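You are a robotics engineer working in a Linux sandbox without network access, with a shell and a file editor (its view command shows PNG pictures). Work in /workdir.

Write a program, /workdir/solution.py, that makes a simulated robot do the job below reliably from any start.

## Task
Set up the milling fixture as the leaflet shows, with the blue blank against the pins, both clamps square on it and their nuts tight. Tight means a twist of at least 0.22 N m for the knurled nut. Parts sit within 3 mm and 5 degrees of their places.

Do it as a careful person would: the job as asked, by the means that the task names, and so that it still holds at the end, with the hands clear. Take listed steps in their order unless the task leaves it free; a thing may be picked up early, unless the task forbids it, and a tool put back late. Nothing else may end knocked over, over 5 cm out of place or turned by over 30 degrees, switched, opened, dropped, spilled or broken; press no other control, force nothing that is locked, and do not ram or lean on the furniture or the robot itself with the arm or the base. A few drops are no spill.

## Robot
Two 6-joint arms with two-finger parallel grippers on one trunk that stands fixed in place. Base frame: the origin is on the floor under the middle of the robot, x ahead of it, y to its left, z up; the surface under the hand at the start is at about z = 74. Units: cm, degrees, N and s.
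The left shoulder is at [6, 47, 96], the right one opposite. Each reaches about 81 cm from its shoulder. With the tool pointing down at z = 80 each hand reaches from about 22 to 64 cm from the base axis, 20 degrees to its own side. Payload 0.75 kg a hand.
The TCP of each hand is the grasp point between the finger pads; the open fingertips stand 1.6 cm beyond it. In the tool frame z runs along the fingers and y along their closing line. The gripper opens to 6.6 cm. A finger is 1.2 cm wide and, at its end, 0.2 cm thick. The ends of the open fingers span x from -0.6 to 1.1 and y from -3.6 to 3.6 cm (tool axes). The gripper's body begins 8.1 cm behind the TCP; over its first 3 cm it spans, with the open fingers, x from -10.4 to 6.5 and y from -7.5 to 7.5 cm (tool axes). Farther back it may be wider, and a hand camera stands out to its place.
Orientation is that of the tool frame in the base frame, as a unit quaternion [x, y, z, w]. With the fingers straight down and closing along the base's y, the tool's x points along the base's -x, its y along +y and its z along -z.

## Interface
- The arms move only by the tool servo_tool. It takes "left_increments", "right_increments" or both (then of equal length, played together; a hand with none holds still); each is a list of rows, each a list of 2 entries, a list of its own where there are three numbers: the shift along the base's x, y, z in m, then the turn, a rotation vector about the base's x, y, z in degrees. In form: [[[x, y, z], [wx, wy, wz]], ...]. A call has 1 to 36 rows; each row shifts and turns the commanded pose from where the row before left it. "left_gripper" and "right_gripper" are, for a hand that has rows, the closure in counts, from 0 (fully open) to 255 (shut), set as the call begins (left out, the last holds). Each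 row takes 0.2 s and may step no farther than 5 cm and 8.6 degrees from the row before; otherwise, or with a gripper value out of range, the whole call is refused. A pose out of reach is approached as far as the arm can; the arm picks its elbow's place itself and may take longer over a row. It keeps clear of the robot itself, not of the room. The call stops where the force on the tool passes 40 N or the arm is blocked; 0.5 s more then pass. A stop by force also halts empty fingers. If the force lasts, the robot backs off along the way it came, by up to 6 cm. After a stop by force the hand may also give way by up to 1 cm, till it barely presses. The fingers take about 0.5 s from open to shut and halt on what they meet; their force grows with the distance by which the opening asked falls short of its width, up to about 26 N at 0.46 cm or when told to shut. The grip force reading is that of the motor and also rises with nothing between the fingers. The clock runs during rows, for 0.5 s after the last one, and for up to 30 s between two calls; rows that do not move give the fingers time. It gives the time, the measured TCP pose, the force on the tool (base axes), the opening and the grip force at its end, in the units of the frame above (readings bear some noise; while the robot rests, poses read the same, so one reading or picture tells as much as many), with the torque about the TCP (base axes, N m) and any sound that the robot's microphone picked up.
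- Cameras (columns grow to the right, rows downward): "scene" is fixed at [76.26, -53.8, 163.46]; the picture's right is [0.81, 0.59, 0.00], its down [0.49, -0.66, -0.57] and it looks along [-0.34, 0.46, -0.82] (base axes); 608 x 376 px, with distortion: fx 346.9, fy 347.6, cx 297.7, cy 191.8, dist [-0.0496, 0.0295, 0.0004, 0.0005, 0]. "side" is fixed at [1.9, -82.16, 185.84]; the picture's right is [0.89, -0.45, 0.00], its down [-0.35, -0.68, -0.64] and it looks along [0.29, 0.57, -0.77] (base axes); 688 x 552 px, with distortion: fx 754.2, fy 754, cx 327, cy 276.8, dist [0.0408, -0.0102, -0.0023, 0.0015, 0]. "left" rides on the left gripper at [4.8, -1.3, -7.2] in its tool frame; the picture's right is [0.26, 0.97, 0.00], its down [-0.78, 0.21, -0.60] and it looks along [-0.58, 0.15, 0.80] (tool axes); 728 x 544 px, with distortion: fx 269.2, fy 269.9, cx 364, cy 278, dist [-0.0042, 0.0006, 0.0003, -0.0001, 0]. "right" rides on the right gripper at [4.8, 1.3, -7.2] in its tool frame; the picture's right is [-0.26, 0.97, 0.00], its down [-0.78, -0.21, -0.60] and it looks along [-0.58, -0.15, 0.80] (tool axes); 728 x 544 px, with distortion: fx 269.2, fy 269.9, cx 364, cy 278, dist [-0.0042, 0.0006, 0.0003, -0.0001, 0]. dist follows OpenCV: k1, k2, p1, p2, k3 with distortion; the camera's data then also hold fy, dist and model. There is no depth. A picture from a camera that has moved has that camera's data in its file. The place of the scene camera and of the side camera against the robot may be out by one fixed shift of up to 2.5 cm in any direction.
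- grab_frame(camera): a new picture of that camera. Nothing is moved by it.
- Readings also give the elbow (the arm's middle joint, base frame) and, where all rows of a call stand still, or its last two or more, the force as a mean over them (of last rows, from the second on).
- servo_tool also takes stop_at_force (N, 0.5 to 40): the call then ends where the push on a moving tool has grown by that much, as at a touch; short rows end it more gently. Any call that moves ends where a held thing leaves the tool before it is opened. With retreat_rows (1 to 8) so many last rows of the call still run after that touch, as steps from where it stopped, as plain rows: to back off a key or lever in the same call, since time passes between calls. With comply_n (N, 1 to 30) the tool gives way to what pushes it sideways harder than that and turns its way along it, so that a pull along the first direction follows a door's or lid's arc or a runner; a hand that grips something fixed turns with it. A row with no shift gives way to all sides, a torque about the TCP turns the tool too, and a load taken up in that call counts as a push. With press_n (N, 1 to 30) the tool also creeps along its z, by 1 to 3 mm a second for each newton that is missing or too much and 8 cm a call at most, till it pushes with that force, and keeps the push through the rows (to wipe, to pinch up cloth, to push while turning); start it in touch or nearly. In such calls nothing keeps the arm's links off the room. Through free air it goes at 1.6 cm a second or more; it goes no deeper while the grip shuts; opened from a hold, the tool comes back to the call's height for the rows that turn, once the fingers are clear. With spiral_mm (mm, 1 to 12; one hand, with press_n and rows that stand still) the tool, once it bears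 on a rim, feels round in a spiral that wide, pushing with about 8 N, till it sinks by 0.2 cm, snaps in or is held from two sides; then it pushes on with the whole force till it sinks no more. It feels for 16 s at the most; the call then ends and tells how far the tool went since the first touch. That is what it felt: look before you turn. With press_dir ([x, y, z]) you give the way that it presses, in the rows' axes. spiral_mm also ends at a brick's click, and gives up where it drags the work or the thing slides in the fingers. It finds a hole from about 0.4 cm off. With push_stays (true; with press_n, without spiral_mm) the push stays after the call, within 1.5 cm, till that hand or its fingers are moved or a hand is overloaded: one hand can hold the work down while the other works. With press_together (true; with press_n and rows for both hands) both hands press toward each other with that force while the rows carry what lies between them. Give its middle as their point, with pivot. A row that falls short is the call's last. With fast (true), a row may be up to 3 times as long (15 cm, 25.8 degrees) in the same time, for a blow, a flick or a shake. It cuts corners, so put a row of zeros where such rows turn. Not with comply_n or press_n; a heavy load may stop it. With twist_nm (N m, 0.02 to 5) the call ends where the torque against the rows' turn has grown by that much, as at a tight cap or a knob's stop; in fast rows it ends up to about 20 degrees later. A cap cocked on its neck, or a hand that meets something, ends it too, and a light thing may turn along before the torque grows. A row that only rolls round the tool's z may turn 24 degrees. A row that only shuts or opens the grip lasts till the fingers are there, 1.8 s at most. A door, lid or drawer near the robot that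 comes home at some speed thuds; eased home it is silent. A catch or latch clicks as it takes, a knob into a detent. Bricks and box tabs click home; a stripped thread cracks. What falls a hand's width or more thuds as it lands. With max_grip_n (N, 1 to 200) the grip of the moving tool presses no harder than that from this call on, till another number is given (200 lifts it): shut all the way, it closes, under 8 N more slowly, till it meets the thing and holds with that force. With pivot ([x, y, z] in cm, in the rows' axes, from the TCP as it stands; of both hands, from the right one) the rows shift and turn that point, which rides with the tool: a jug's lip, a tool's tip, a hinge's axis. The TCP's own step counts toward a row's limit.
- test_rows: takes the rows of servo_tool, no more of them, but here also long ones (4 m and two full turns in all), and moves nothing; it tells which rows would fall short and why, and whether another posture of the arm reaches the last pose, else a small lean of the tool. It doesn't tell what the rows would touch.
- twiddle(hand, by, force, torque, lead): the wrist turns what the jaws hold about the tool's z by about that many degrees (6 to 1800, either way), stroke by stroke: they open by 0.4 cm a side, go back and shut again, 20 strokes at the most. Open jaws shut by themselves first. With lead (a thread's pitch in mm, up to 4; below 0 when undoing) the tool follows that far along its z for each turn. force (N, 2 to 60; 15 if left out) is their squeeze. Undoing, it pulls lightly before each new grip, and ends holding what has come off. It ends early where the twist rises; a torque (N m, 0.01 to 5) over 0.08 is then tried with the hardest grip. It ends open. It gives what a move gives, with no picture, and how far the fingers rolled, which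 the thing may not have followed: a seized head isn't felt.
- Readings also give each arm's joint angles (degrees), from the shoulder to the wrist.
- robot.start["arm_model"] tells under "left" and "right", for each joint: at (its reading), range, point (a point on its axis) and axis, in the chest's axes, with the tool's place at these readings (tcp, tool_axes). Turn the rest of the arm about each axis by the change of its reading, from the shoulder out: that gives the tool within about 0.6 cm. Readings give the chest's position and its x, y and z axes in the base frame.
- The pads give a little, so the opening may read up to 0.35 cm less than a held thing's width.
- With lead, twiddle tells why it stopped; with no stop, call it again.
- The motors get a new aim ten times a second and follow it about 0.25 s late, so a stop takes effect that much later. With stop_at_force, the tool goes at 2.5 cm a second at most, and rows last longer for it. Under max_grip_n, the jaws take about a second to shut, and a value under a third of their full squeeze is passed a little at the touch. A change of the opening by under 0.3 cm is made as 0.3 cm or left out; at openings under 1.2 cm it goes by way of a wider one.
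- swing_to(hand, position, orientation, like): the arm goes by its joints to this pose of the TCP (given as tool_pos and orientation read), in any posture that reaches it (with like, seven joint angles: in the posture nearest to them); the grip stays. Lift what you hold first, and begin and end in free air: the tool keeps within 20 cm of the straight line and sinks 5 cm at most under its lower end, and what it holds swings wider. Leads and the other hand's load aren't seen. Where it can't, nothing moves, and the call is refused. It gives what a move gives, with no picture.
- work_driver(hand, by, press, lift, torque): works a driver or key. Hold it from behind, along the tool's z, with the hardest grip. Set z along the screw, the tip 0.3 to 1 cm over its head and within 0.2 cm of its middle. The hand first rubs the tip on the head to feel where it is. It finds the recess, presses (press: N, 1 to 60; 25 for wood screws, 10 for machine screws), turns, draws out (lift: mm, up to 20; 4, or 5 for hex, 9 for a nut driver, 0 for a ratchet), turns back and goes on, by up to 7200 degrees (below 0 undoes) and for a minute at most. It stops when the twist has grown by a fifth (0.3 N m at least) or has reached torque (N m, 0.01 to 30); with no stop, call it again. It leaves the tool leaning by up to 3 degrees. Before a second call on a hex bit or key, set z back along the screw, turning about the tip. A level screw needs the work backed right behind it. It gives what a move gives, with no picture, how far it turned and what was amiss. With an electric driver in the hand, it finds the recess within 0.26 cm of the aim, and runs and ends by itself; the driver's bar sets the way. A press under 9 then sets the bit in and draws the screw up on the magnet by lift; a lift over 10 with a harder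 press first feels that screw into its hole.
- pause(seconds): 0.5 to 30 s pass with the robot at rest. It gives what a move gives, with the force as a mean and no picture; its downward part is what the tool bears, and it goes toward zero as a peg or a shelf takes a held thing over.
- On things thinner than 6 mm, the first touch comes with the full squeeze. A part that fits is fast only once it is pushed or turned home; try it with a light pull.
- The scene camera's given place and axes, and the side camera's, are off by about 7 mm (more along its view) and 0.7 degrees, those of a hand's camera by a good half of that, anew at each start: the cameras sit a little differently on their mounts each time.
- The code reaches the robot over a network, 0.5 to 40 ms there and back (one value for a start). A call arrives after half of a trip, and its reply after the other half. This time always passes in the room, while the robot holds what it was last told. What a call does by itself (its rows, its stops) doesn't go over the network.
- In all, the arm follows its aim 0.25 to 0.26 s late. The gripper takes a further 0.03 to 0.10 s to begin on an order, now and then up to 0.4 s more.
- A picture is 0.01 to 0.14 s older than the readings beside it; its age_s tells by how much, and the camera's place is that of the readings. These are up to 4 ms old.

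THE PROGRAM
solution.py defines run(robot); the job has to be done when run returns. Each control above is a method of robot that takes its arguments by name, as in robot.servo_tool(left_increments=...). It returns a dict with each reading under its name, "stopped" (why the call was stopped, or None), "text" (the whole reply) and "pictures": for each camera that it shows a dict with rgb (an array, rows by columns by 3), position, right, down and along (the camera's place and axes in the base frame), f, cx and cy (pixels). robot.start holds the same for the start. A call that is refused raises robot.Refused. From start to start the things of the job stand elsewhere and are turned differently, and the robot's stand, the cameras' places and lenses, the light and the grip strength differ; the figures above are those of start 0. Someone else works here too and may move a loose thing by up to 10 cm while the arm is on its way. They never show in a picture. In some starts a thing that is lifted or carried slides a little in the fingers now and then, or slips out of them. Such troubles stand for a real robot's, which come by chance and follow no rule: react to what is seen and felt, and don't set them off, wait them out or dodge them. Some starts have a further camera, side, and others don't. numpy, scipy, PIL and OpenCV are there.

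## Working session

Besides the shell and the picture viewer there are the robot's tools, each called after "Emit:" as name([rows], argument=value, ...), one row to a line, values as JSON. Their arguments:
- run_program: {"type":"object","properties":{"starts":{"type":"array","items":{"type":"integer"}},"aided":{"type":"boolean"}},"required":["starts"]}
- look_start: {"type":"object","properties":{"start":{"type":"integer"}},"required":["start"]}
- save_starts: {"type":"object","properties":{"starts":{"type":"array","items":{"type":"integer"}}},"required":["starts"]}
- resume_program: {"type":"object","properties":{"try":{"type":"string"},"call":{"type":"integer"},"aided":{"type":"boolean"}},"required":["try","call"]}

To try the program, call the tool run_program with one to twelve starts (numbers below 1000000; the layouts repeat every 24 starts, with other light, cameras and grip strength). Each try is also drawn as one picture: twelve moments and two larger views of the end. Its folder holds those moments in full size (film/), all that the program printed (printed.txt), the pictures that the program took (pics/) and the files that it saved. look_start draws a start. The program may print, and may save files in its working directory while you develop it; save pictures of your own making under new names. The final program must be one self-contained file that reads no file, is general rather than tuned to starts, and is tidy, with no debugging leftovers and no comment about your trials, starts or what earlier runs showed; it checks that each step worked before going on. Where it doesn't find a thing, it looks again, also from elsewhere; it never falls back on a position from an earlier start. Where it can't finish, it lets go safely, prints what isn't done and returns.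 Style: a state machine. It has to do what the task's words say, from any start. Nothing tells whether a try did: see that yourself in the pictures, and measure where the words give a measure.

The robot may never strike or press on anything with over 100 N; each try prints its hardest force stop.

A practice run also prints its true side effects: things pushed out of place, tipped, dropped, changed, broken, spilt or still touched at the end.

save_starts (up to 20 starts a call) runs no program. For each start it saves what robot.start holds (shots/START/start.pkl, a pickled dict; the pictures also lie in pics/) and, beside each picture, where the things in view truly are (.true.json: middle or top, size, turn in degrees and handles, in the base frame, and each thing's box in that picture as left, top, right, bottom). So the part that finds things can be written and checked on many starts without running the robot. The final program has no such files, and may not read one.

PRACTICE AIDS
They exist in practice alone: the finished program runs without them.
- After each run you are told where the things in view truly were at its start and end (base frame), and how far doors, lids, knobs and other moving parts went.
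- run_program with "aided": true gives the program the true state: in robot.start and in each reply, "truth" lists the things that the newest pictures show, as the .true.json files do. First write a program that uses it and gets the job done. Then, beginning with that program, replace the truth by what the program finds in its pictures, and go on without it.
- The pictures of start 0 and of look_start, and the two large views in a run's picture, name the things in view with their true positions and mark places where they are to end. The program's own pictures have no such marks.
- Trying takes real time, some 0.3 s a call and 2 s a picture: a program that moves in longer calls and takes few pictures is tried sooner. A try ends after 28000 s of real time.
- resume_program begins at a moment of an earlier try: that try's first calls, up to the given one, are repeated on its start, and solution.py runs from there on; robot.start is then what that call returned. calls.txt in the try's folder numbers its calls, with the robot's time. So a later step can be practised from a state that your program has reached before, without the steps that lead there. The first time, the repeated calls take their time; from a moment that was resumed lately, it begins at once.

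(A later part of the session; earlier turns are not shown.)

```bash
cd /workdir; cat src/20_plate.py src/40_world.py
```

```text
# ---------------------------------------------------------------- pictures

def camera_pose(picture):
    return from_axes(picture["position"], [picture["right"], picture["down"], picture["along"]])


class View:
    """A picture, its lens and the best known pose of its camera."""

    def __init__(self, picture):
        self.rgb = np.asarray(picture["rgb"], np.uint8)
        self.nominal = self.pose = camera_pose(picture)
        self.focal = np.array([picture["f"], picture.get("fy", picture["f"])], float)
        self.centre = np.array([picture["cx"], picture["cy"]], float)
        self.lens = np.array(picture.get("dist", np.zeros(5)), float)
        self.arm = self.tool = self.opening = self.field = self.colours = None
        self.fingers = []

    @property
    def eye(self):
        return self.pose[:3, 3]

    def project(self, points, pose=None):
        pose = self.pose if pose is None else pose
        local = (np.asarray(points, float) - pose[:3, 3]) @ pose[:3, :3]
        depth = np.maximum(local[..., 2], 1e-3)
        x, y = local[..., 0] / depth, local[..., 1] / depth
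        k1, k2, p1, p2, _ = self.lens
        r = np.minimum(x * x + y * y, 4)
        swell = 1 + k1 * r + k2 * r * r
        bent = [x * swell + 2 * p1 * x * y + p2 * (r + 2 * x * x), y * swell + p1 * (r + 2 * y * y) + 2 * p2 * x * y]
        return np.stack(bent, axis=-1) * self.focal + self.centre

    def rays(self, pixels):
        matrix = np.array([[self.focal[0], 0, self.centre[0]], [0, self.focal[1], self.centre[1]], [0, 0, 1]])
        flat = cv2.undistortPoints(np.asarray(pixels, float).reshape(-1, 1, 2), matrix, self.lens).reshape(-1, 2)
        return unit(np.c_[flat, np.ones(len(flat))] @ self.pose[:3, :3].T)

    def on_level(self, pixels, height):
        rays = self.rays(pixels)
        return self.eye + rays * ((height - self.eye[2]) / np.minimum(rays[:, 2], -1e-3))[:, None]

    def sample(self, image, points, outside=np.nan):
        return sample(image, self.project(points), outside)


def sample(image, pixels, outside=np.nan):
    """Interpolated values of an image at pixels of any shape."""
    flat = np.clip(pixels, -9, 9999).astype(np.float32).reshape(-1, 2)
    count, columns = len(flat), 1024
    flat = np.vstack([flat, np.zeros((-count % columns, 2), np.float32)]).reshape(-1, columns, 2)
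    values = cv2.remap(image, flat, None, cv2.INTER_LINEAR, borderValue=(outside,) * 4)
    return values.reshape((-1,) + image.shape[2:])[:count].reshape(pixels.shape[:-1] + image.shape[2:])


def level_grid(centre, half_x, half_y, per_cm):
    x, y = np.meshgrid(np.arange(-half_x, half_x, 1 / per_cm), np.arange(-half_y, half_y, 1 / per_cm), indexing="ij")
    return np.stack([x, y, np.zeros_like(x)], axis=-1) + centre


def disc(radius, half):
    steps = np.arange(-half, half + 1)
    return np.clip(radius + 0.5 - np.hypot(*np.meshgrid(steps, steps)), 0, 1).astype(np.float32)


# ---------------------------------------------------------------- the plate

PLATE_HEIGHT, PLATE_HALF = 2.4, np.array([8.0, 12.0])
HOLE_RADIUS = 0.44
HOLES = np.array([[2 * row - 5, 8 - 2 * column, 0] for row in range(6) for column in range(9)], float)
BUTTON_HOLES, PIN_HOLES, POST_HOLES, STUD_HOLES = (20, 13, 24), (9, 1, 7), (47, 51), (29, 33)
RINGS = np.full(len(HOLES), "-")
RINGS[list(BUTTON_HOLES)], RINGS[list(PIN_HOLES)], RINGS[list(POST_HOLES)] = "y", "w", "r"


def dark_spots(view, centre):
    """Hole-like spots on the level of the plate, each with the colour of the ring round it."""
    per_cm = 12
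    grid = level_grid(centre, 22, 28, per_cm)
    image = view.sample(view.rgb.astype(np.float32), grid, 0)
    light = image.max(axis=2)
    inner, ring = disc(0.33 * per_cm, 12), disc(0.8 * per_cm, 12) - disc(0.58 * per_cm, 12)
    around = cv2.erode(cv2.blur(light, (3, 3)), (ring > 0.5).astype(np.uint8))
    contrast = cv2.GaussianBlur((around - cv2.filter2D(light, -1, inner / inner.sum())) / (around + 15), (0, 0), 1.2)
    peaks = (contrast == cv2.dilate(contrast, np.ones((11, 11)))) & (contrast > 0.15)
    colours = cv2.filter2D(image, -1, ring / ring.sum())[peaks] + 1
    if len(colours) < 10:
        return grid[:0, 0], RINGS[:0]
    red, green, blue = (colours / np.median(colours, axis=0)).T
    white = np.minimum(np.minimum(red, green), blue) > 1.2
    return grid[peaks], np.select([red > 1.35 * green, green > 1.35 * blue, white], ["r", "y", "w"], "-")


def match_holes(view, centre):
    """Recognise the plate's pattern with no more than a rough camera pose: hole numbers and their pixels."""
    spots, colours = dark_spots(view, centre)
    seen, pattern = spots[:, 0] + 1j * spots[:, 1], HOLES[:, 0] + 1j * HOLES[:, 1]
    flat = np.c_[np.ones(len(HOLES)), HOLES[:, :2]]
    curved = np.c_[flat, HOLES[:, :2] ** 2, HOLES[:, 0] * HOLES[:, 1]]
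    pairs = [(i, j) for i in np.flatnonzero(np.isin(colours, ["r", "y"])) for j in np.flatnonzero(RINGS == colours[i])]
    best, match = 24, None
    for (i, j), (k, m) in itertools.combinations(pairs, 2):
        scale = (seen[i] - seen[k]) / (pattern[j] - pattern[m]) if j != m else 0
        if not 0.75 < abs(scale) < 1.3:
            continue
        expected = seen[i] + scale * (pattern - pattern[j])
        for _ in range(4):
            distance = np.abs(expected[:, None] - seen)
            nearest, close = distance.argmin(axis=1), distance.min(axis=1) < 0.5
            if close.sum() < 6:
                break
            design = flat if close.sum() < 14 else curved
            expected = design @ np.linalg.lstsq(design[close], seen[nearest[close]], rcond=1e-4)[0]
        agree = RINGS == colours[nearest]
        score = close.sum() + 3 * (close & agree & (RINGS != "-")).sum() - 3 * (close & ~agree).sum()
        if score > best:
            best, match = score, (np.flatnonzero(close), view.project(spots[nearest[close]]))
    return match


def measure_holes(view, plate, camera):
    """Hole numbers and exact pixels, near where a camera pose expects them."""
    per_cm, half, reach = 16, 10, 7
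    offsets = level_grid(np.zeros(3), (half + reach + 0.5) / per_cm, (half + reach + 0.5) / per_cm, per_cm)
    offsets[..., :2] += 0.5 / per_cm
    pixels = view.project(carry(plate, HOLES[:, None, None] + offsets), camera)
    patches = sample(view.rgb.max(axis=2).astype(np.float32), pixels)
    template, mask = -disc(HOLE_RADIUS * per_cm, half), disc(0.62 * per_cm, half)
    numbers, places = [], []
    for number, patch in enumerate(patches):
        if np.isnan(patch).any() or number in STUD_HOLES:
            continue
        fit = np.nan_to_num(cv2.matchTemplate(patch, template, cv2.TM_CCOEFF_NORMED, mask=mask), posinf=0)
        i, j = np.unravel_index(fit.argmax(), fit.shape)
        if fit[i, j] > 0.8 and 0 < min(i, j) and max(i, j) < 2 * reach:
            peak = [(a - c) / (2 * (a - 2 * b + c) - 1e-9) for a, b, c in (fit[i - 1:i + 2, j], fit[i, j - 1:j + 2])]
            numbers.append(number)
            places.append(HOLES[number] + np.array([i - reach + peak[0], j - reach + peak[1], 0]) / per_cm)
    return np.array(numbers, int), view.project(carry(plate, np.reshape(places, (-1, 3))), camera)


def resect(view, points, pixels, camera, doubt=(3, 0.2)):
    """The camera pose that shows points at pixels, its covariance, and each point's miss in pixels."""
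    prior = 0.15 / np.repeat(doubt, 3)

    def misses(step):
        return np.r_[(view.project(points, twisted(camera, step)) - pixels).ravel(), step * prior]

    fit = least_squares(misses, np.zeros(6), loss="cauchy", f_scale=0.4, x_scale=np.repeat([1, 0.05], 3))
    covariance = np.linalg.inv(fit.jac.T @ fit.jac + np.diag(prior ** 2) * 1e-3) * 0.2 ** 2
    return twisted(camera, fit.x), covariance, np.linalg.norm(fit.fun[:-6].reshape(-1, 2), axis=1)


def sight_plate(view, plate, camera, least=10, doubt=(3, 0.2)):
    """The camera's pose and covariance from the holes in its picture, or None."""
    for _ in range(2):
        numbers, pixels = measure_holes(view, plate, camera)
        if len(numbers) < least:
            return None
        camera, covariance, miss = resect(view, carry(plate, HOLES[numbers]), pixels, camera, doubt)
    return (camera, covariance) if (miss < 0.5).sum() >= least else None


class Survey:
    """Finds the plate, and by it each arm's joint offsets and camera mount."""

    DOUBT = np.r_[np.array([1.2, 0.3, 0.3, 3, 3, 3]) * DEG, [0.4] * 3, [0.4 * DEG] * 3, [0.5] * 3, [0.3 * DEG] * 2]

    def __init__(self, arms, bench):
        self.arms, self.bench = list(arms), bench
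        self.plate = None
        self.sightings = []
        self.values = np.zeros(4 + len(self.DOUBT) * len(self.arms))

    def count(self, arm):
        return sum(sighting[0] is arm for sighting in self.sightings)

    def add(self, view):
        """Use a hand camera's picture if it shows the plate."""
        camera, plate = view.pose, self.plate
        if self.count(view.arm) < 4:
            guess = np.r_[view.on_level(view.centre * [1, 0.6], self.bench)[0, :2], self.bench + PLATE_HEIGHT]
            match = match_holes(view, guess if plate is None else plate[:3, 3])
            if match is None:
                return False
            if plate is None:
                plate = self.place_plate(HOLES[match[0]], view.on_level(match[1], guess[2]))
            camera = resect(view, carry(plate, HOLES[match[0]]), match[1], camera)[0]
        found = sight_plate(view, plate, camera)
        if found is None:
            return False
        if self.plate is None:
            self.plate = plate
            self.values[:4] = *plate[:3, 3], rotvec(plate)[2]
        noise = np.diag(np.r_[[0.015] * 3, [0.04 * DEG] * 3] ** 2)
        whiten = np.linalg.cholesky(np.linalg.inv(found[1] + noise)).T
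        self.sightings.append((view.arm, view.nominal, inverse(plate) @ found[0], whiten))
        return True

    @staticmethod
    def place_plate(holes, places):
        a, b = holes - holes.mean(axis=0), places - places.mean(axis=0)
        turn = rot_z(np.arctan2(np.cross(a, b)[:, 2].sum(), (a * b).sum()))
        return frame(places.mean(axis=0) - turn @ holes.mean(axis=0), turn)

    def adopt(self, values):
        self.values, self.plate = values, frame(values[:3], rot_z(values[3]))
        for arm, errors in zip(self.arms, values[4:].reshape(len(self.arms), -1)):
            arm.adjust(errors)

    def solve(self):
        """Fit everything to all sightings; gives the typical miss, in units of its expected size."""
        doubt = np.tile(self.DOUBT, len(self.arms))

        def misses(values):
            self.adopt(values.copy())
            rows = [whiten @ twist(arm.true_camera(nominal), self.plate @ seen)
                    for arm, nominal, seen, whiten in self.sightings]
            return np.r_[np.ravel(rows), values[4:] / doubt, (values[2] - self.bench - PLATE_HEIGHT) / 0.5]

        fit = least_squares(misses, self.values, loss="soft_l1", f_scale=2, x_scale=np.r_[1, 1, 1, 0.02, doubt],
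                            ftol=1e-4, max_nfev=30)
        self.adopt(fit.x)
        return np.sqrt(np.mean(fit.fun[:6 * len(self.sightings)] ** 2))

# ---------------------------------------------------------------- the world as known

PEGS = ("button", "pin", "post")
HEIGHTS = {"button": 2.6, "pin": 3.6, "post": 3.8, "blank": 1.2, "clamp": 1.2, "washer": 0.4, "nut": 1.7}
WIDTHS = {"button": 1.4, "pin": 1.4, "post": 1.4, "blank": 3.8, "clamp": 2.4, "washer": 2.2, "nut": 3.0}
MASSES = {"blank": 0.5, "clamp": 0.17, "nut": 0.07}
PERIODS = {"blank": np.pi, "clamp": 2 * np.pi}
CLAMP_SEAT, WASHER_SEAT, NUT_SEAT, STUD_HEIGHT = 2.4, 3.6, 4.0, 4.9


@dataclass(eq=False)
class Thing:
    kind: str
    pose: np.ndarray

    @property
    def shape(self):
        return SHAPES[self.kind]

    @property
    def middle(self):
        return carry(self.pose, self.shape.middle)


def overlap(one, other):
    """Whether two things would take up the same room; a shank in a hole or a ring on a stud does not count."""
    def within(a, b):
        corners = a.shape.corners[a.shape.corners[:, 2] > (SHANK - 0.1 if a.kind in PEGS else -9)]
        core = carry(a.pose, corners.mean(axis=0) + 0.6 * (corners - corners.mean(axis=0)))
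        return (b.shape.distance(carry(inverse(b.pose), core)) < 0).any()

    return "stud" not in (one.kind, other.kind) and (within(one, other) or within(other, one))


@dataclass(eq=False)
class Place:
    """Where a part is to rest; so far above that it meets the rim of a hole or stud, and so far it is let go."""
    pose: np.ndarray
    entry: float = 0.0
    release: float = 0.0


def on_axis(part, place, slack=1.0):
    return np.linalg.norm((part.pose - place.pose)[:2, 3]) < 0.21 * slack


def sits(part, place, slack=1.0):
    """Whether a part rests in a place, well within what the job allows."""
    off = inverse(place.pose) @ part.pose
    turn = wrap(np.arctan2(off[1, 0], off[0, 0]), PERIODS[part.kind]) if part.kind in PERIODS else 0
    return on_axis(part, place, slack) and abs(off[2, 3]) < 0.25 and abs(turn) < 3 * DEG * slack


def in_hole(plate, hole):
    return Place(plate @ frame(HOLES[hole] - SHANK * UP), SHANK, 0.35)


def leaflet_steps(plate):
    """The kinds of part in the leaflet's order, each with its place."""
    steps = [(kind, in_hole(plate, hole))
             for kind, holes in zip(PEGS, (BUTTON_HOLES, PIN_HOLES, POST_HOLES)) for hole in holes]
    steps.append(("blank", Place(plate @ frame([-2.4, -0.2, 1.2]))))
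    for kind, height, release in (("clamp", CLAMP_SEAT, 0.0), ("washer", WASHER_SEAT, 0.5), ("nut", NUT_SEAT, 0.5)):
        steps += [(kind, Place(plate @ frame(HOLES[hole] + height * UP), STUD_HEIGHT - height, release))
                  for hole in STUD_HOLES]
    return steps


class World:
    """The bench and the things on it."""

    def __init__(self, plate):
        self.plate, self.bench = plate, plate[2, 3] - PLATE_HEIGHT
        self.things = [Thing("plate", plate), *[Thing("stud", plate @ frame(HOLES[hole])) for hole in STUD_HOLES]]
        self.outline = None

    def margin(self, point):
        """How far within the bench's edge a point lies."""
        return cv2.pointPolygonTest(self.outline, (float(point[0]), float(point[1])), True)

    def occupied(self, thing):
        return any(overlap(thing, other) for other in self.things)

    def bodies(self, *left_out):
        return [(thing.shape, thing.pose) for thing in self.things if thing not in left_out]

    def of_kind(self, *kinds):
        return [thing for thing in self.things if thing.kind in kinds]


class Surroundings:
    """The bodies near one place, ready for many questions about clearance."""

    def __init__(self, bodies, place, reach=26):
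        near = [(shape, pose) for shape, pose in bodies if shape.distance(carry(inverse(pose), place)) < reach]
        self.points = np.vstack([np.zeros((0, 3)), *[carry(pose, shape.skin) for shape, pose in near]])
        self.large = [(shape, inverse(pose)) for shape, pose in near if shape.radius > 3]

    def gap(self, shape, pose):
        local = carry(inverse(pose), self.points)
        low, high = shape.corners.min(axis=0) - 2, shape.corners.max(axis=0) + 2
        local = local[np.all((local > low) & (local < high), axis=1)]
        corners = carry(pose, shape.corners)
        gaps = [other.distance(carry(back, corners)).min() for other, back in self.large]
        return min(2.0, shape.distance(local).min(initial=2.0), *gaps)

    def hand_gap(self, tool, *openings):
        """The least gap of the fingers at some openings, or that of the palm less a margin."""
        fingers = [finger for opening in openings for finger in fingers_at(tool, opening)]
        return min(self.gap(PALM, tool) - 0.3, *[self.gap(*finger) for finger in fingers])
```

```bash
cd /workdir; cat src/42_find.py src/45_scout.py
```

```text
# ---------------------------------------------------------------- finding things

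WOOD, NOT_WOOD, STEEL, DARK, BRASS, BLUE = range(6)
COLOURS = {"leaflet": NOT_WOOD, "stand": BLUE, "board": BLUE, "blank": BLUE, "clamp": DARK, "nut": STEEL,
           "washer": STEEL, "post": BRASS, "button": DARK, "pin": STEEL}
COUNTS = {"leaflet": 1, "stand": 1, "board": 1, "blank": 1, "clamp": 2, "nut": 2, "washer": 2, "post": 2,
          "button": 3, "pin": 3}
STAND_HOLES = box((-4.5, 0, 4.5), (-5, 0, 5), [2.2])
BOARD_SEATS = box((-3, 3), [0], [1.7])
TOPS = {"plate": (*PLATE_HALF, 0.0), "stand": (7, 7.5, 2.2)}
LEAFLET_FOOT = Shape().solid(box((0, 4), (-21, 21), (0, 1)))
PER_CM = 3


def ramp(values, low, high):
    return np.clip((values - low) / (high - low), 0, 1)


def wood_colour(views, bench):
    """The bench's colour as one camera sees it."""
    grid = level_grid([52, 0, bench], 22, 52, 0.5).reshape(-1, 3)
    return np.median(np.vstack([view.sample(view.rgb, grid[in_sight(view, grid, [])], 0) for view in views]), axis=0)


def colour_classes(view):
    """Per class of colour, how well each pixel fits it."""
    if view.colours is None:
        tone = np.log((cv2.GaussianBlur(view.rgb.astype(np.float32), (0, 0), 0.7) + 8) / np.float32(view.arm.wood + 8))
        light, cold = tone.mean(axis=2), tone[..., 2] - tone[..., 0]
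        blue, brass = ramp(cold, 0.35, 0.55), ramp(cold, -0.2, -0.4)
        dark = np.maximum(ramp(light, -0.35, -0.65) * ramp(cold, 0.04, 0.12), ramp(light, -0.9, -1.15))
        dark *= 1 - blue - brass
        steel = ramp(cold, 0.05, 0.14) * (1 - blue) * ramp(light, -0.75, -0.45)
        other = np.minimum(blue + brass + dark + steel, 1)
        view.colours = [np.uint8(255 * fit) for fit in (1 - other, other, steel, dark, brass, blue)]
    return view.colours


def uncovered(view, bodies):
    """A mask of the pixels that show neither the fingers nor the given bodies."""
    mask = np.full(view.rgb.shape[:2], 255, np.uint8)
    for shape, pose in [*view.fingers, *bodies]:
        points = carry(pose, np.vstack([shape.corners, shape.points]))
        points = points[unit(points - view.eye) @ view.pose[:3, 2] > 0.2]
        if len(points) > 2:
            cv2.fillConvexPoly(mask, cv2.convexHull(np.int32(view.project(points))), 0)
    return cv2.erode(mask, np.ones((5, 5), np.uint8))


def colour_at(views, masks, points, colour):
    """How well points fit a class of colour, over the pictures that show them; the nearer ones count more."""
    total, weights = np.zeros((2,) + points.shape[:-1], np.float32)
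    for view, mask in zip(views, masks):
        seen = sample(np.dstack([colour_classes(view)[colour], mask]), view.project(points), 0) / np.float32(255)
        weight = seen[..., 1] * (30 ** 2 / ((points - view.eye) ** 2).sum(axis=-1)) ** 2
        total += weight * seen[..., 0]
        weights += weight
    return total / (weights + 0.003), weights / (weights + 0.003)


def rests(kind):
    """The ways a thing lies on a level: its pose there, the height at which it shows best, its distinct turns."""
    shape = SHAPES[kind]
    if kind == "leaflet":
        return [(np.eye(4), 0.2, np.arange(-21, 22, 3) * DEG)]
    period = {"stand": 180, "board": 180, "blank": 180, "clamp": 360}.get(kind, 0)
    turns = np.arange(0, period + 1e-6, 6 if period == 180 else 12)[:-1 if period else None] * DEG
    height = {**HEIGHTS, "board": 0.8, "stand": 2.2, "clamp": 0.8}[kind]
    ways = [(frame(-shape.middle * [1, 1, 0]), height, turns)]
    if kind in PEGS:
        lying = frame([0, 0, HEAD_RADIUS], rot_y(np.pi / 2)) @ frame(-shape.middle)
        ways.append((lying, 1.0, np.arange(0, 360, 15) * DEG))
    return ways


def stencil(shape, pose, height):
    """Weights that add up to one within a shape's section, and to minus one in a band round it."""
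    half = (np.ceil((np.abs(carry(pose, shape.corners)[:, :2]).max() + 2) * PER_CM) + 0.5) / PER_CM
    grid = level_grid([0.5 / PER_CM, 0.5 / PER_CM, height - 0.1], half - 1e-6, half - 1e-6, PER_CM)
    local = carry(inverse(pose), grid)
    gap = shape.distance(local)
    inside, band = gap < -0.05, (gap > 0.3) & (gap < 1.0 + 0.02 * shape.radius)
    if shape is LEAFLET_FOOT:
        band &= local[..., 0] < 2
    return np.float32(inside / inside.sum()), np.float32(band / band.sum())


def best_views(views, thing, bodies, count=4):
    """The pictures that show most of a thing from nearest."""
    spots = carry(thing.pose, thing.shape.points[::len(thing.shape.points) // 8])
    worth = [in_sight(view, spots, bodies).mean() / np.linalg.norm(view.eye - thing.middle) for view in views]
    return [views[i] for i in np.argsort(worth)[::-1][:count] if worth[i] > 0]


def is_upright(pose):
    return pose[2, 2] > 0.9


def fit_resting(thing, views, bodies, shift, turn, rise=0.3):
    """Fit a thing that rests on a level, within so much of where it is thought to be; gives the support."""
    if is_upright(thing.pose) and thing.kind in (*PEGS, "washer", "nut"):
        turn = 0.0
    coarse, fine = level_freedoms(shift, turn, rise), level_freedoms(0.4, min(turn, 0.1), rise)
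    thing.pose, support = fit_shape(thing.shape, thing.pose, views, coarse, fine, bodies)
    return support


def fit_placed(part, place, views, bodies):
    """Fit a part where it was put; one in a hole or on a stud can only ride up. Gives the support."""
    if not place.release:
        part.pose = place.pose
        return fit_resting(part, views, bodies, 0.7, 0.8 / part.shape.radius, 0)
    coarse, fine = level_freedoms(0, 0, 0.6), level_freedoms(0.03, 0, 0.2)
    part.pose, support = fit_shape(part.shape, shifted(place.pose, 0.4 * UP), views, coarse, fine, bodies)
    return support


def fit_cocked(part, place, views, bodies):
    """Fit a part that may stand askew in its hole's mouth or hang on its stud's end; gives the support."""
    mouth = place.pose[:3, 3] + place.entry * UP
    poses = [frame(mouth, rot(tilt)) @ frame(-0.3 * UP) for tilt in box(*[np.arange(-30, 31, 6) * DEG] * 2, [0])]
    start = max(poses, key=lambda pose: support_of(traces_of(part.shape, pose, views, bodies)))
    part.pose, support = refine(part.shape, start, views, np.diag([0.05, 0.05, 0.1, 0.1, 0.1, 0])[:5], bodies)
    return support


def fit_held(shape, pose, view, bodies):
    """Fit a part between the fingers; the farther it would have slid or turned, the clearer that has to show."""
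    axes, pinch = np.kron(np.eye(2), view.tool[:3, :3].T), carry(view.tool, FINGERTIP)
    sliding = axes[[0, 2, 4]] * np.array([0.4, 0.4, 9 * DEG])[:, None]
    seating = axes * np.array([0.3, 0.06, 0.3, 1 * DEG, 5 * DEG, 1 * DEG])[:, None]

    def fit(start, span, doubt):
        found, support = fit_shape(shape, start, [view], span * sliding, seating, bodies, pinch)
        return support - doubt - (shape.distance(carry(inverse(found), pinch)) > 0.5), found, support

    fits = [fit(pose, 0.3, 0.0), fit(pose, 1, 0.04)]
    if max(support for *_, support in fits) < 0.38:
        for turn in np.arange(-80, 81, 20) * DEG:
            start = search(shape, moved(pose, turn * axes[4], pinch), [view], sliding * [[4], [4], [1]], bodies, pinch)
            fits.append(fit(start, 1, 0.15 if turn else 0.1))
    return max(fits, key=lambda fit: fit[0])[1:]


def guesses_on_bench(world, views, masks, kind, centre, half):
    """Poses on the bench at which the colours suggest a thing, each with a score."""
    shape, guesses = LEAFLET_FOOT if kind == "leaflet" else SHAPES[kind], []
    for rest, height, turns in rests(kind):
        grid = level_grid([*centre[:2], world.bench + height], *half, PER_CM)
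        fit, known = colour_at(views, masks, grid, COLOURS[kind])
        scores = []
        for turn in turns:
            inside, band = stencil(shape, frame(rotation=rot_z(turn)) @ rest, height)
            within, seen, beside = (cv2.filter2D(image, -1, weights, borderType=cv2.BORDER_CONSTANT)
                                    for image, weights in ((fit, inside), (known, inside), (fit, band)))
            scores.append(within / np.maximum(seen, 0.6) - beside)
        best = np.max(scores, axis=0)
        peaks = (best == cv2.dilate(best, np.ones((7, 7)))) & (best > 0.25)
        peaks = zip(best[peaks], turns[np.argmax(scores, axis=0)[peaks]], grid[peaks] - height * UP)
        peaks = sorted([peak for peak in peaks if world.margin(peak[2]) > 0.3], key=lambda peak: -peak[0])
        for score, turn, spot in peaks[:3 + 2 * COUNTS[kind]]:
            ends = (0, np.pi) if kind == "clamp" or not is_upright(rest) else (0,)
            guesses += [(score, frame(spot, rot_z(turn + end)) @ rest) for end in ends]
    return guesses


def guesses_in_seats(world, views, kind):
    """The holes and seats at which the colours suggest a thing, each with a score."""
    if kind in PEGS:
        seats = [carry(stand.pose, STAND_HOLES) for stand in world.of_kind("stand")]
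        seats = np.vstack([*seats, carry(world.plate, np.delete(HOLES, STUD_HOLES, axis=0))]) - SHANK * UP
    elif kind == "washer":
        seats = [carry(board.pose, BOARD_SEATS) for board in world.of_kind("board")]
        seats = np.vstack([*seats, carry(world.plate, HOLES[list(STUD_HOLES)] + WASHER_SEAT * UP)])
    elif kind == "nut":
        seats = np.vstack([carry(world.plate, HOLES[list(STUD_HOLES)] + (NUT_SEAT + ride) * UP) for ride in (0.1, 0.7)])
    else:
        return []
    tops = seats[:, None] + circle(0.4 if kind in PEGS else 0.8, HEIGHTS[kind], 6)
    fit = colour_at(views, [uncovered(view, []) for view in views], tops, COLOURS[kind])[0].mean(axis=1)
    return [(0.7 * score, frame(seat)) for score, seat in zip(fit, seats) if score > 0.6]


def confirmed(world, views, kind, guesses):
    """The things that the edges bear out, the surest first; a guess is a merit, a pose and how far off it may be."""
    bodies, rated, found = world.bodies(), [], []
    for merit, pose, shift in guesses:
        thing = Thing(kind, pose)
        if not world.occupied(thing):
            nearest = best_views(views, thing, bodies)
            if kind == "leaflet":
                fit_resting(thing, nearest, bodies, 3.0, 0.06)
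            support = fit_resting(thing, nearest, bodies, shift, min(0.2, 0.8 / thing.shape.radius))
            if support > 0.2 and support + merit > 0.66:
                rated.append((support + merit, thing))
    for _, thing in sorted(rated, key=lambda pair: -pair[0]):
        if not any(overlap(thing, other) for other in found):
            found.append(thing)
    return found


def find(world, views, kind, centre, half):
    """Things of a kind in a region that the world does not know yet."""
    masks, shift = [uncovered(view, world.bodies()) for view in views], 0.5 if SHAPES[kind].radius < 3 else 0.9
    guesses = [(*guess, shift) for guess in guesses_on_bench(world, views, masks, kind, centre, half)]
    guesses += [(*guess, 0.15) for guess in guesses_in_seats(world, views, kind)]
    pale = 0.09 if COLOURS[kind] in (STEEL, NOT_WOOD) else 0.0
    return confirmed(world, views, kind, [(0.4 * score + pale, pose, shift) for score, pose, shift in guesses
                                          if np.all(np.abs(pose[:3, 3] - centre)[:2] < half)])


def blemishes(view, base, others):
    """Per pixel that should show the top of a thing, how clearly it differs from that top's usual colour."""
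    *half, height = TOPS[base.kind]
    top = Shape().block(*[(0.3 - size, size - 0.3) for size in half], (height - 0.1, height))
    bare = (uncovered(view, others) > 0) & (uncovered(view, [(top, base.pose)]) == 0)
    tone = np.log(view.rgb.astype(np.float32) + 8)
    usual = np.median(tone[bare], axis=0) if bare.any() else 0
    return np.float32(bare * ramp(np.abs(tone - usual).max(axis=2), 0.15, 0.35))


def find_on_top(world, views, kind, base):
    """Things of a kind that lie on the plate or the stand; colour tells little there, so all poses are tried."""
    shape, (rest, _, turns), (*half, height), guesses = SHAPES[kind], rests(kind)[-1], TOPS[base.kind], []
    odd = [blemishes(view, base, world.bodies(base)) for view in views]
    core = shape.middle + 0.8 * (shape.skin - shape.middle)
    freedoms = level_freedoms(1.4, turns[1] / 2 if len(turns) > 1 else 0)
    rings = carry(world.plate, HOLES[RINGS != "-"])
    for x, y, turn in itertools.product(*[np.arange(1.4 - size, size, 2.8) for size in half], turns):
        pose = search(shape, base.pose @ frame([x, y, height], rot_z(turn)) @ rest, views, freedoms)
        if kind != "washer" or np.linalg.norm(rings - pose[:3, 3], axis=1).min() > 0.5:
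            share = np.mean([view.sample(image, carry(pose, core), 0) for view, image in zip(views, odd)])
            guesses.append((0.14 + 0.4 * share, pose, 0.3))
    guesses.sort(key=lambda guess: -guess[0] - support_of(traces_of(shape, guess[1], views, ())))
    return confirmed(world, views, kind, guesses[:30])


def bench_outline(world, views):
    """The corners of the wood round the plate."""
    grid = level_grid([55, 0, world.bench], 40, 62, 1)
    wood, known = colour_at(views, [uncovered(view, []) for view in views], grid, WOOD)
    near_plate = np.all(np.abs(carry(inverse(world.plate), grid))[..., :2] < PLATE_HALF + 6, axis=-1)
    solid = cv2.morphologyEx(np.uint8((wood > 0.6) & (known > 0.5)), cv2.MORPH_OPEN, np.ones((3, 3)))
    labels = cv2.connectedComponents(solid, connectivity=4)[1]
    ours = np.isin(labels, labels[near_plate & (labels > 0)])
    return cv2.convexHull(np.float32(grid[ours][:, :2]))

# ---------------------------------------------------------------- looking round

BENCH = 74.0
# Place, heading and lean of the left hand; the right one mirrors them.
PARKED = ((28, 46, 97), 0, 0)
LOOKOUTS = (((38, 10, 94), -35, 6), ((30, 8, 94), -50, 0), ((29, 27, 95), -15, 0), ((44, 27, 95), -25, 15),
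            ((46, 38, 95), -45, 0), ((46, 46, 95), 0, 15), ((30, 38, 95), -20, 0), PARKED)
PLATE_VIEWS = ((0, 0), (55, 5), (35, 30), (0, 40), (-35, 30), (-55, 5), (0, -20))


def posted(arm, post, swivel=0):
    (x, y, z), heading, lean = post
    side = np.sign(arm.shoulder[1])
    return tool_frame([x, side * y, z], side * (heading + swivel) * DEG, lean * DEG)


def view_pose(arm, target, distance, heading, lean, lowest):
    """A pose in reach, near the wished one, from which the camera sees a point clear of the fingers; or None."""
    sight = np.array([-np.sin(20 * DEG), 0, np.cos(20 * DEG)])
    changes = itertools.product(range(-30, 41, 5), range(0, 22, 2))
    for tilt, back in sorted(changes, key=lambda change: abs(change[0]) / 5 + change[1] / 2):
        tool = tool_frame((0, 0, 0), heading, lean + tilt * DEG)
        tool = shifted(tool, target - carry(tool, arm.mount[:3, 3] + (distance + back) * sight))
        if tool[2, 3] > lowest and arm.solve(tool, -4 * DEG) is not None:
            return tool
    return None


def calibrate(arm, survey):
    """Look at the plate from many sides; gives the pictures."""
    views = []
    for post in LOOKOUTS:
        arm.swing(posted(arm, post))
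        views.append(arm.look())
        if survey.add(views[-1]):
            break
    else:
        raise Trouble(f"the {arm.side} hand's camera does not find the plate")
    survey.solve()
    for heading, lean in PLATE_VIEWS:
        centre = survey.plate[:3, 3]
        tool = view_pose(arm, centre, 20, arm.bearing(centre) + heading * DEG, lean * DEG, BENCH + 12)
        if tool is not None:
            arm.swing(tool)
            views.append(arm.look())
            if survey.add(views[-1]):
                survey.solve()
    return views


def scan(arm, posts, swivel=0):
    views = []
    for post in posts:
        arm.swing(posted(arm, post, swivel), **arm.opened(FULL_OPENING))
        views.append(arm.look())
    return views
```

```bash
cd /workdir; cat src/55_handle.py src/57_screw.py
```

```text
# ---------------------------------------------------------------- handling

HOVER = 3.2
ROUTES = ((13.5, 0), (16, 0), (14, 6), (18, 6), (16, 13), (21, 13))


class Hand:
    """An arm at work in the world, and the part that it holds."""

    def __init__(self, arm, world):
        self.arm, self.world = arm, world
        self.part = self.grasp = None
        self.span = 0.0

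    @property
    def held_pose(self):
        return self.arm.pose @ self.grasp

    def clearance(self, path):
        """The least gap between the hand, with what it holds, and everything else."""
        tools = [self.arm.pose_at(q) for q in path]
        around = Surroundings(self.world.bodies(self.part), tools[0][:3, 3], np.inf)
        gaps = [around.hand_gap(tool, self.arm.width) for tool in tools]
        if self.part:
            gaps += [around.gap(self.part.shape, tool @ self.grasp) for tool in tools]
        return min(*gaps, *[tool[2, 3] - self.world.bench - 9 for tool in tools])

    def travel(self, goal, **options):
        """Go up, over everything and down to a pose."""
        arm, routes = self.arm, []
        arm.trim = np.zeros(3)
        for height, back in ROUTES:
            height += self.world.bench
            corners = [arm.raised(arm.pose, height), arm.raised(arm.pose, height, back),
                       arm.raised(goal, height, back), arm.raised(goal, height), goal]
            path, last, gap = [arm.q], arm.pose, 0
            for leg, corner in enumerate(corners):
                if leg in (2, 4) or np.abs(twist(last, corner)).max() > 0.3:
                    rows = arm.way(path[-1], corner, 4.0 if leg == 2 else 3.0, leg != 2)
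                    gap = self.clearance(rows) if leg == 2 else gap
                    path, last = path + rows, corner
            routes.append((gap, path[1:]))
            if gap > 1.6:
                break
        arm.follow(max(routes, key=lambda route: route[0])[1], **options)

    def lift(self, height):
        arm = self.arm
        arm.line(arm.raised(arm.pose, min(arm.pose[2, 3] + height, self.world.bench + 17)), free=False)

    def park(self):
        parked = posted(self.arm, PARKED)
        if np.linalg.norm(self.arm.pose[:3, 3] - parked[:3, 3]) > 3:
            self.travel(parked)

    def look(self, target):
        """A picture; where it shows the plate, the arm's place is corrected by it near a target point."""
        view = self.arm.look()
        if np.linalg.norm(target - self.world.plate[:3, 3]) < 14:
            found = sight_plate(view, self.world.plate, view.pose, 7, (0.15, 0.3 * DEG))
            if found is not None:
                self.arm.trim = self.arm.trim + carry(found[0] @ inverse(view.pose), target) - target
        return self.arm.place(view)

    def take(self, part, tool, span):
        """Go down round a part and grip it."""
        arm = self.arm
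        arm.line(tool, 1.0)
        arm.settle(tool, 0.13)
        arm.grip(0)
        self.part, self.grasp, self.span = part, inverse(arm.pose) @ part.pose, span
        if not span:
            self.grasp[1, 3] -= carry(self.grasp, part.shape.middle)[1]
        if not self.holds():
            raise Trouble(f"the fingers missed the {part.kind}")
        arm.load = MASSES.get(part.kind, 0.02)

    def holds(self):
        if self.part is None:
            return False
        return self.arm.width > 0.5 if self.span else -0.45 < self.arm.width - WIDTHS[self.part.kind] < 0.25

    def let_go(self, opening):
        self.arm.grip(opening)
        self.part, self.arm.load = None, 0.0

    def measure_grasp(self, view):
        """See how the part sits between the fingers."""
        if not self.holds():
            raise Trouble(f"the {self.part.kind} has left the fingers")
        if self.span:
            return
        before = view.tool @ self.grasp
        pose, support = fit_held(self.part.shape, before, view, self.world.bodies(self.part))
        if support < 0.28:
            raise Trouble(f"the {self.part.kind} is not seen between the fingers")
        self.grasp = inverse(view.tool) @ pose
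        if np.linalg.norm(twist(before, pose)[3:]) > 12 * DEG:
            raise Trouble(f"the {self.part.kind} has turned in the fingers")

    def tool_for(self, pose, like):
        """The tool's pose, near a given one, that brings the held part to a pose."""
        now = inverse(pose) @ like @ self.grasp
        turn = np.arctan2(now[1, 0] - now[0, 1], now[0, 0] + now[1, 1])
        if self.part.kind in PERIODS:
            turn -= wrap(turn, PERIODS[self.part.kind])
        return pose @ frame(rotation=rot_z(turn)) @ inverse(self.grasp)

    def bring(self, pose, pace=0.8, free=False):
        self.arm.line(self.tool_for(pose, self.arm.pose), pace, free=free)

    def align(self, pose):
        """Look, and correct the held part's pose in free air."""
        self.measure_grasp(self.look(pose[:3, 3]))
        tool = self.tool_for(pose, self.arm.pose)
        if np.abs(twist(self.arm.pose, tool) / np.repeat([0.3, 2 * DEG], 3)).max() > 1:
            self.arm.line(tool, 0.8)
        self.arm.settle(tool, [0.07, 0.07, 0.25])

    def above(self, place):
        return self.held_pose[2, 3] - place.pose[2, 3]

    def enter(self, place):
        """Get the held part into its hole or over its stud: by aim, and failing that by feel."""
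        kind, over = self.part.kind, place.entry + 0.8
        for attempt in range(4):
            self.align(shifted(place.pose, over * UP))
            self.bring(shifted(place.pose, (place.entry - 0.55) * UP), 0.5)
            if kind == "nut":
                self.measure_grasp(self.look(place.pose[:3, 3]))
                if self.has_entered(place, -0.08, 0.16 + 0.08 * attempt):
                    return
            else:
                if not self.has_entered(place, 0.25) and (attempt > 1 or kind == "washer"):
                    self.arm.press(5, spiral_mm=4)
                if self.has_entered(place, 0.25):
                    self.measure_grasp(self.look(place.pose[:3, 3]))
                    if self.has_entered(place, 0.15, 0.5) and self.sinks(place):
                        return
            self.arm.line(shifted(self.arm.pose, (over - self.above(place)) * UP), free=False)
        raise Trouble(f"the {kind} did not go in")

    def has_entered(self, place, depth, aside=np.inf):
        """Whether the held part is in by some depth, and no more than so far aside."""
        return self.above(place) < place.entry - depth and np.linalg.norm((self.held_pose - place.pose)[:2, 3]) < aside

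    def sinks(self, place):
        """Lower a part that has entered to the height at which it is let go; tells whether it gets there."""
        low = place.release + 0.35 if place.release else place.entry
        if self.above(place) > low:
            self.bring(shifted(place.pose, place.release * UP))
        if self.above(place) > low:
            self.arm.press(5, spiral_mm=3)
        return self.above(place) <= low

    def lay(self, pose, exactly):
        """Lower the held part until it bears on what is under it."""
        if exactly:
            self.bring(shifted(pose, 0.4 * UP))
            self.arm.settle(self.tool_for(shifted(pose, 0.4 * UP), self.arm.pose), [0.12, 0.12, 0.4])
        self.arm.load = 0.0
        self.bring(shifted(pose, -(0.1 if exactly else 0.3) * UP), 0.5)

    def push_home(self, place, opening):
        """Slide the held blank along the side pins to the end pin, let go, and push it flush with one finger."""
        arm = self.arm
        for beyond in (-0.5, 1.0, 1.6, 2.2):
            self.bring(place.pose @ frame([-0.6, beyond, -0.1]), 0.5)
            reached = carry(inverse(place.pose), self.held_pose[:3, 3])[1]
            if -0.1 < reached < beyond - 0.5:
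                break
        arm.get_in_step()
        centred = self.tool_for(place.pose, arm.pose)
        self.let_go(opening)
        play = (opening - WIDTHS["blank"]) / 2
        for push in ([-play - 0.8, 0.6, 0], [-0.1, 0, 0]):
            arm.line(shifted(centred, place.pose[:3, :3] @ push), 0.5, free=False)

    def set_down(self, spots):
        """Lower the held part onto the first free spot that the arm reaches, and let it go."""
        arm, part = self.arm, self.part
        for spot, lean in itertools.product(spots, (0, 25 * DEG)):
            tool = tool_frame(spot, arm.bearing(spot), lean)
            lowest = min(carry(pose, shape.corners)[:, 2].min()
                         for shape, pose in [(part.shape, tool @ self.grasp), *fingers_at(tool, arm.width)])
            tool = shifted(tool, (spot[2] - lowest) * UP)
            around = Surroundings(self.world.bodies(part), spot)
            if strain(arm, tool) < 2 and min(around.hand_gap(tool, arm.width + 1),
                                             around.gap(part.shape, tool @ self.grasp)) > 1:
                self.travel(shifted(tool, HOVER * UP))
                arm.line(tool, 0.8, free=False)
                break
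        part.pose = self.held_pose
        self.let_go(arm.width + 1)
        self.lift(HOVER)

# ---------------------------------------------------------------- screwing

STROKE_STEP, NUT_OPENING, PITCH = 7.5 * DEG, 4.2, 0.125
TIGHT = 0.26  # N m, with a margin over the 0.22 that the job asks for


class Wrench:
    """One arm's hold on a nut, and the longest range of headings through which it turns clockwise about the stud."""

    def __init__(self, world, arm, nut, place, hold):
        self.arm, self.hold = arm, hold
        self.seat, self.height = place.pose[:3, 3], place.entry
        around = Surroundings(world.bodies(nut), self.seat)
        runs, last = [[]], None
        for heading in arm.bearing(self.seat) - np.arange(-20, 21) * STROKE_STEP:
            q = arm.solve(self.tool(heading), -2 * DEG)
            fine = q is not None and around.hand_gap(self.tool(heading, self.height), NUT_OPENING, WIDTHS["nut"]) > 0.3
            if not fine or (last is not None and np.abs(q - last).max() > 22 * DEG):
                runs.append([])
            if fine:
                runs[-1].append(heading)
            last = q
        self.headings = np.array(max(runs, key=len))

    def tool(self, heading, sink=0.0):
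        return frame(self.seat + (self.height - sink) * UP, rot_z(heading)) @ inverse(self.hold)

    @property
    def heading(self):
        bearing = self.arm.bearing(self.seat)
        return bearing + wrap(heading_of(self.arm.pose) - bearing)

    def middle(self, count):
        """So many headings from the middle of the range."""
        return self.headings[max(0, (len(self.headings) - count) // 2):][:count]

    def turn(self, heading, sink=0.0, **options):
        """Turn about the stud to a heading; tells whether the turn went through."""
        count = int(abs(heading - self.heading) / STROKE_STEP) + 1
        path = [self.arm.need(self.tool(step, sink)) for step in np.linspace(self.heading, heading, count + 1)[1:]]
        try:
            self.arm.follow(path, free=False, **options)
        except Stopped:
            return False
        return True

    def go_back(self, heading):
        self.arm.grip(NUT_OPENING)
        if not self.turn(heading):
            raise Trouble("the open fingers met something by the nut")

    def grip(self, heading):
        self.arm.settle(self.tool(heading), [0.12, 0.12, 0.2])
        self.arm.grip(0)
        if abs(self.arm.width - WIDTHS["nut"]) > 0.4:
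            raise Trouble("the fingers missed the nut")

    def short_stroke(self, heading):
        """The torques that the wrist reads over a stroke too short for the nut to work out of the fingers."""
        torques = []
        for step in (8, 16, 24):
            if self.turn(heading - step * DEG):
                torques.append(self.arm.torque)
        return torques or [0.0]

    def pull_up(self):
        """Work the nut tight, till the pads slip on its knurl; gives the highest twist beyond the wrist's friction."""
        starts = self.middle(8)[:4]
        self.go_back(starts[0])
        idle, most = np.mean(self.short_stroke(starts[0])), 0.0
        for count in range(10):
            start = starts[count % len(starts)]
            self.go_back(start)
            self.grip(start)
            most = max(most, max(self.short_stroke(start)) - idle)
            if (count >= 1 and most < 0.12) or (count >= 4 and most > TIGHT):
                break
        return most
```

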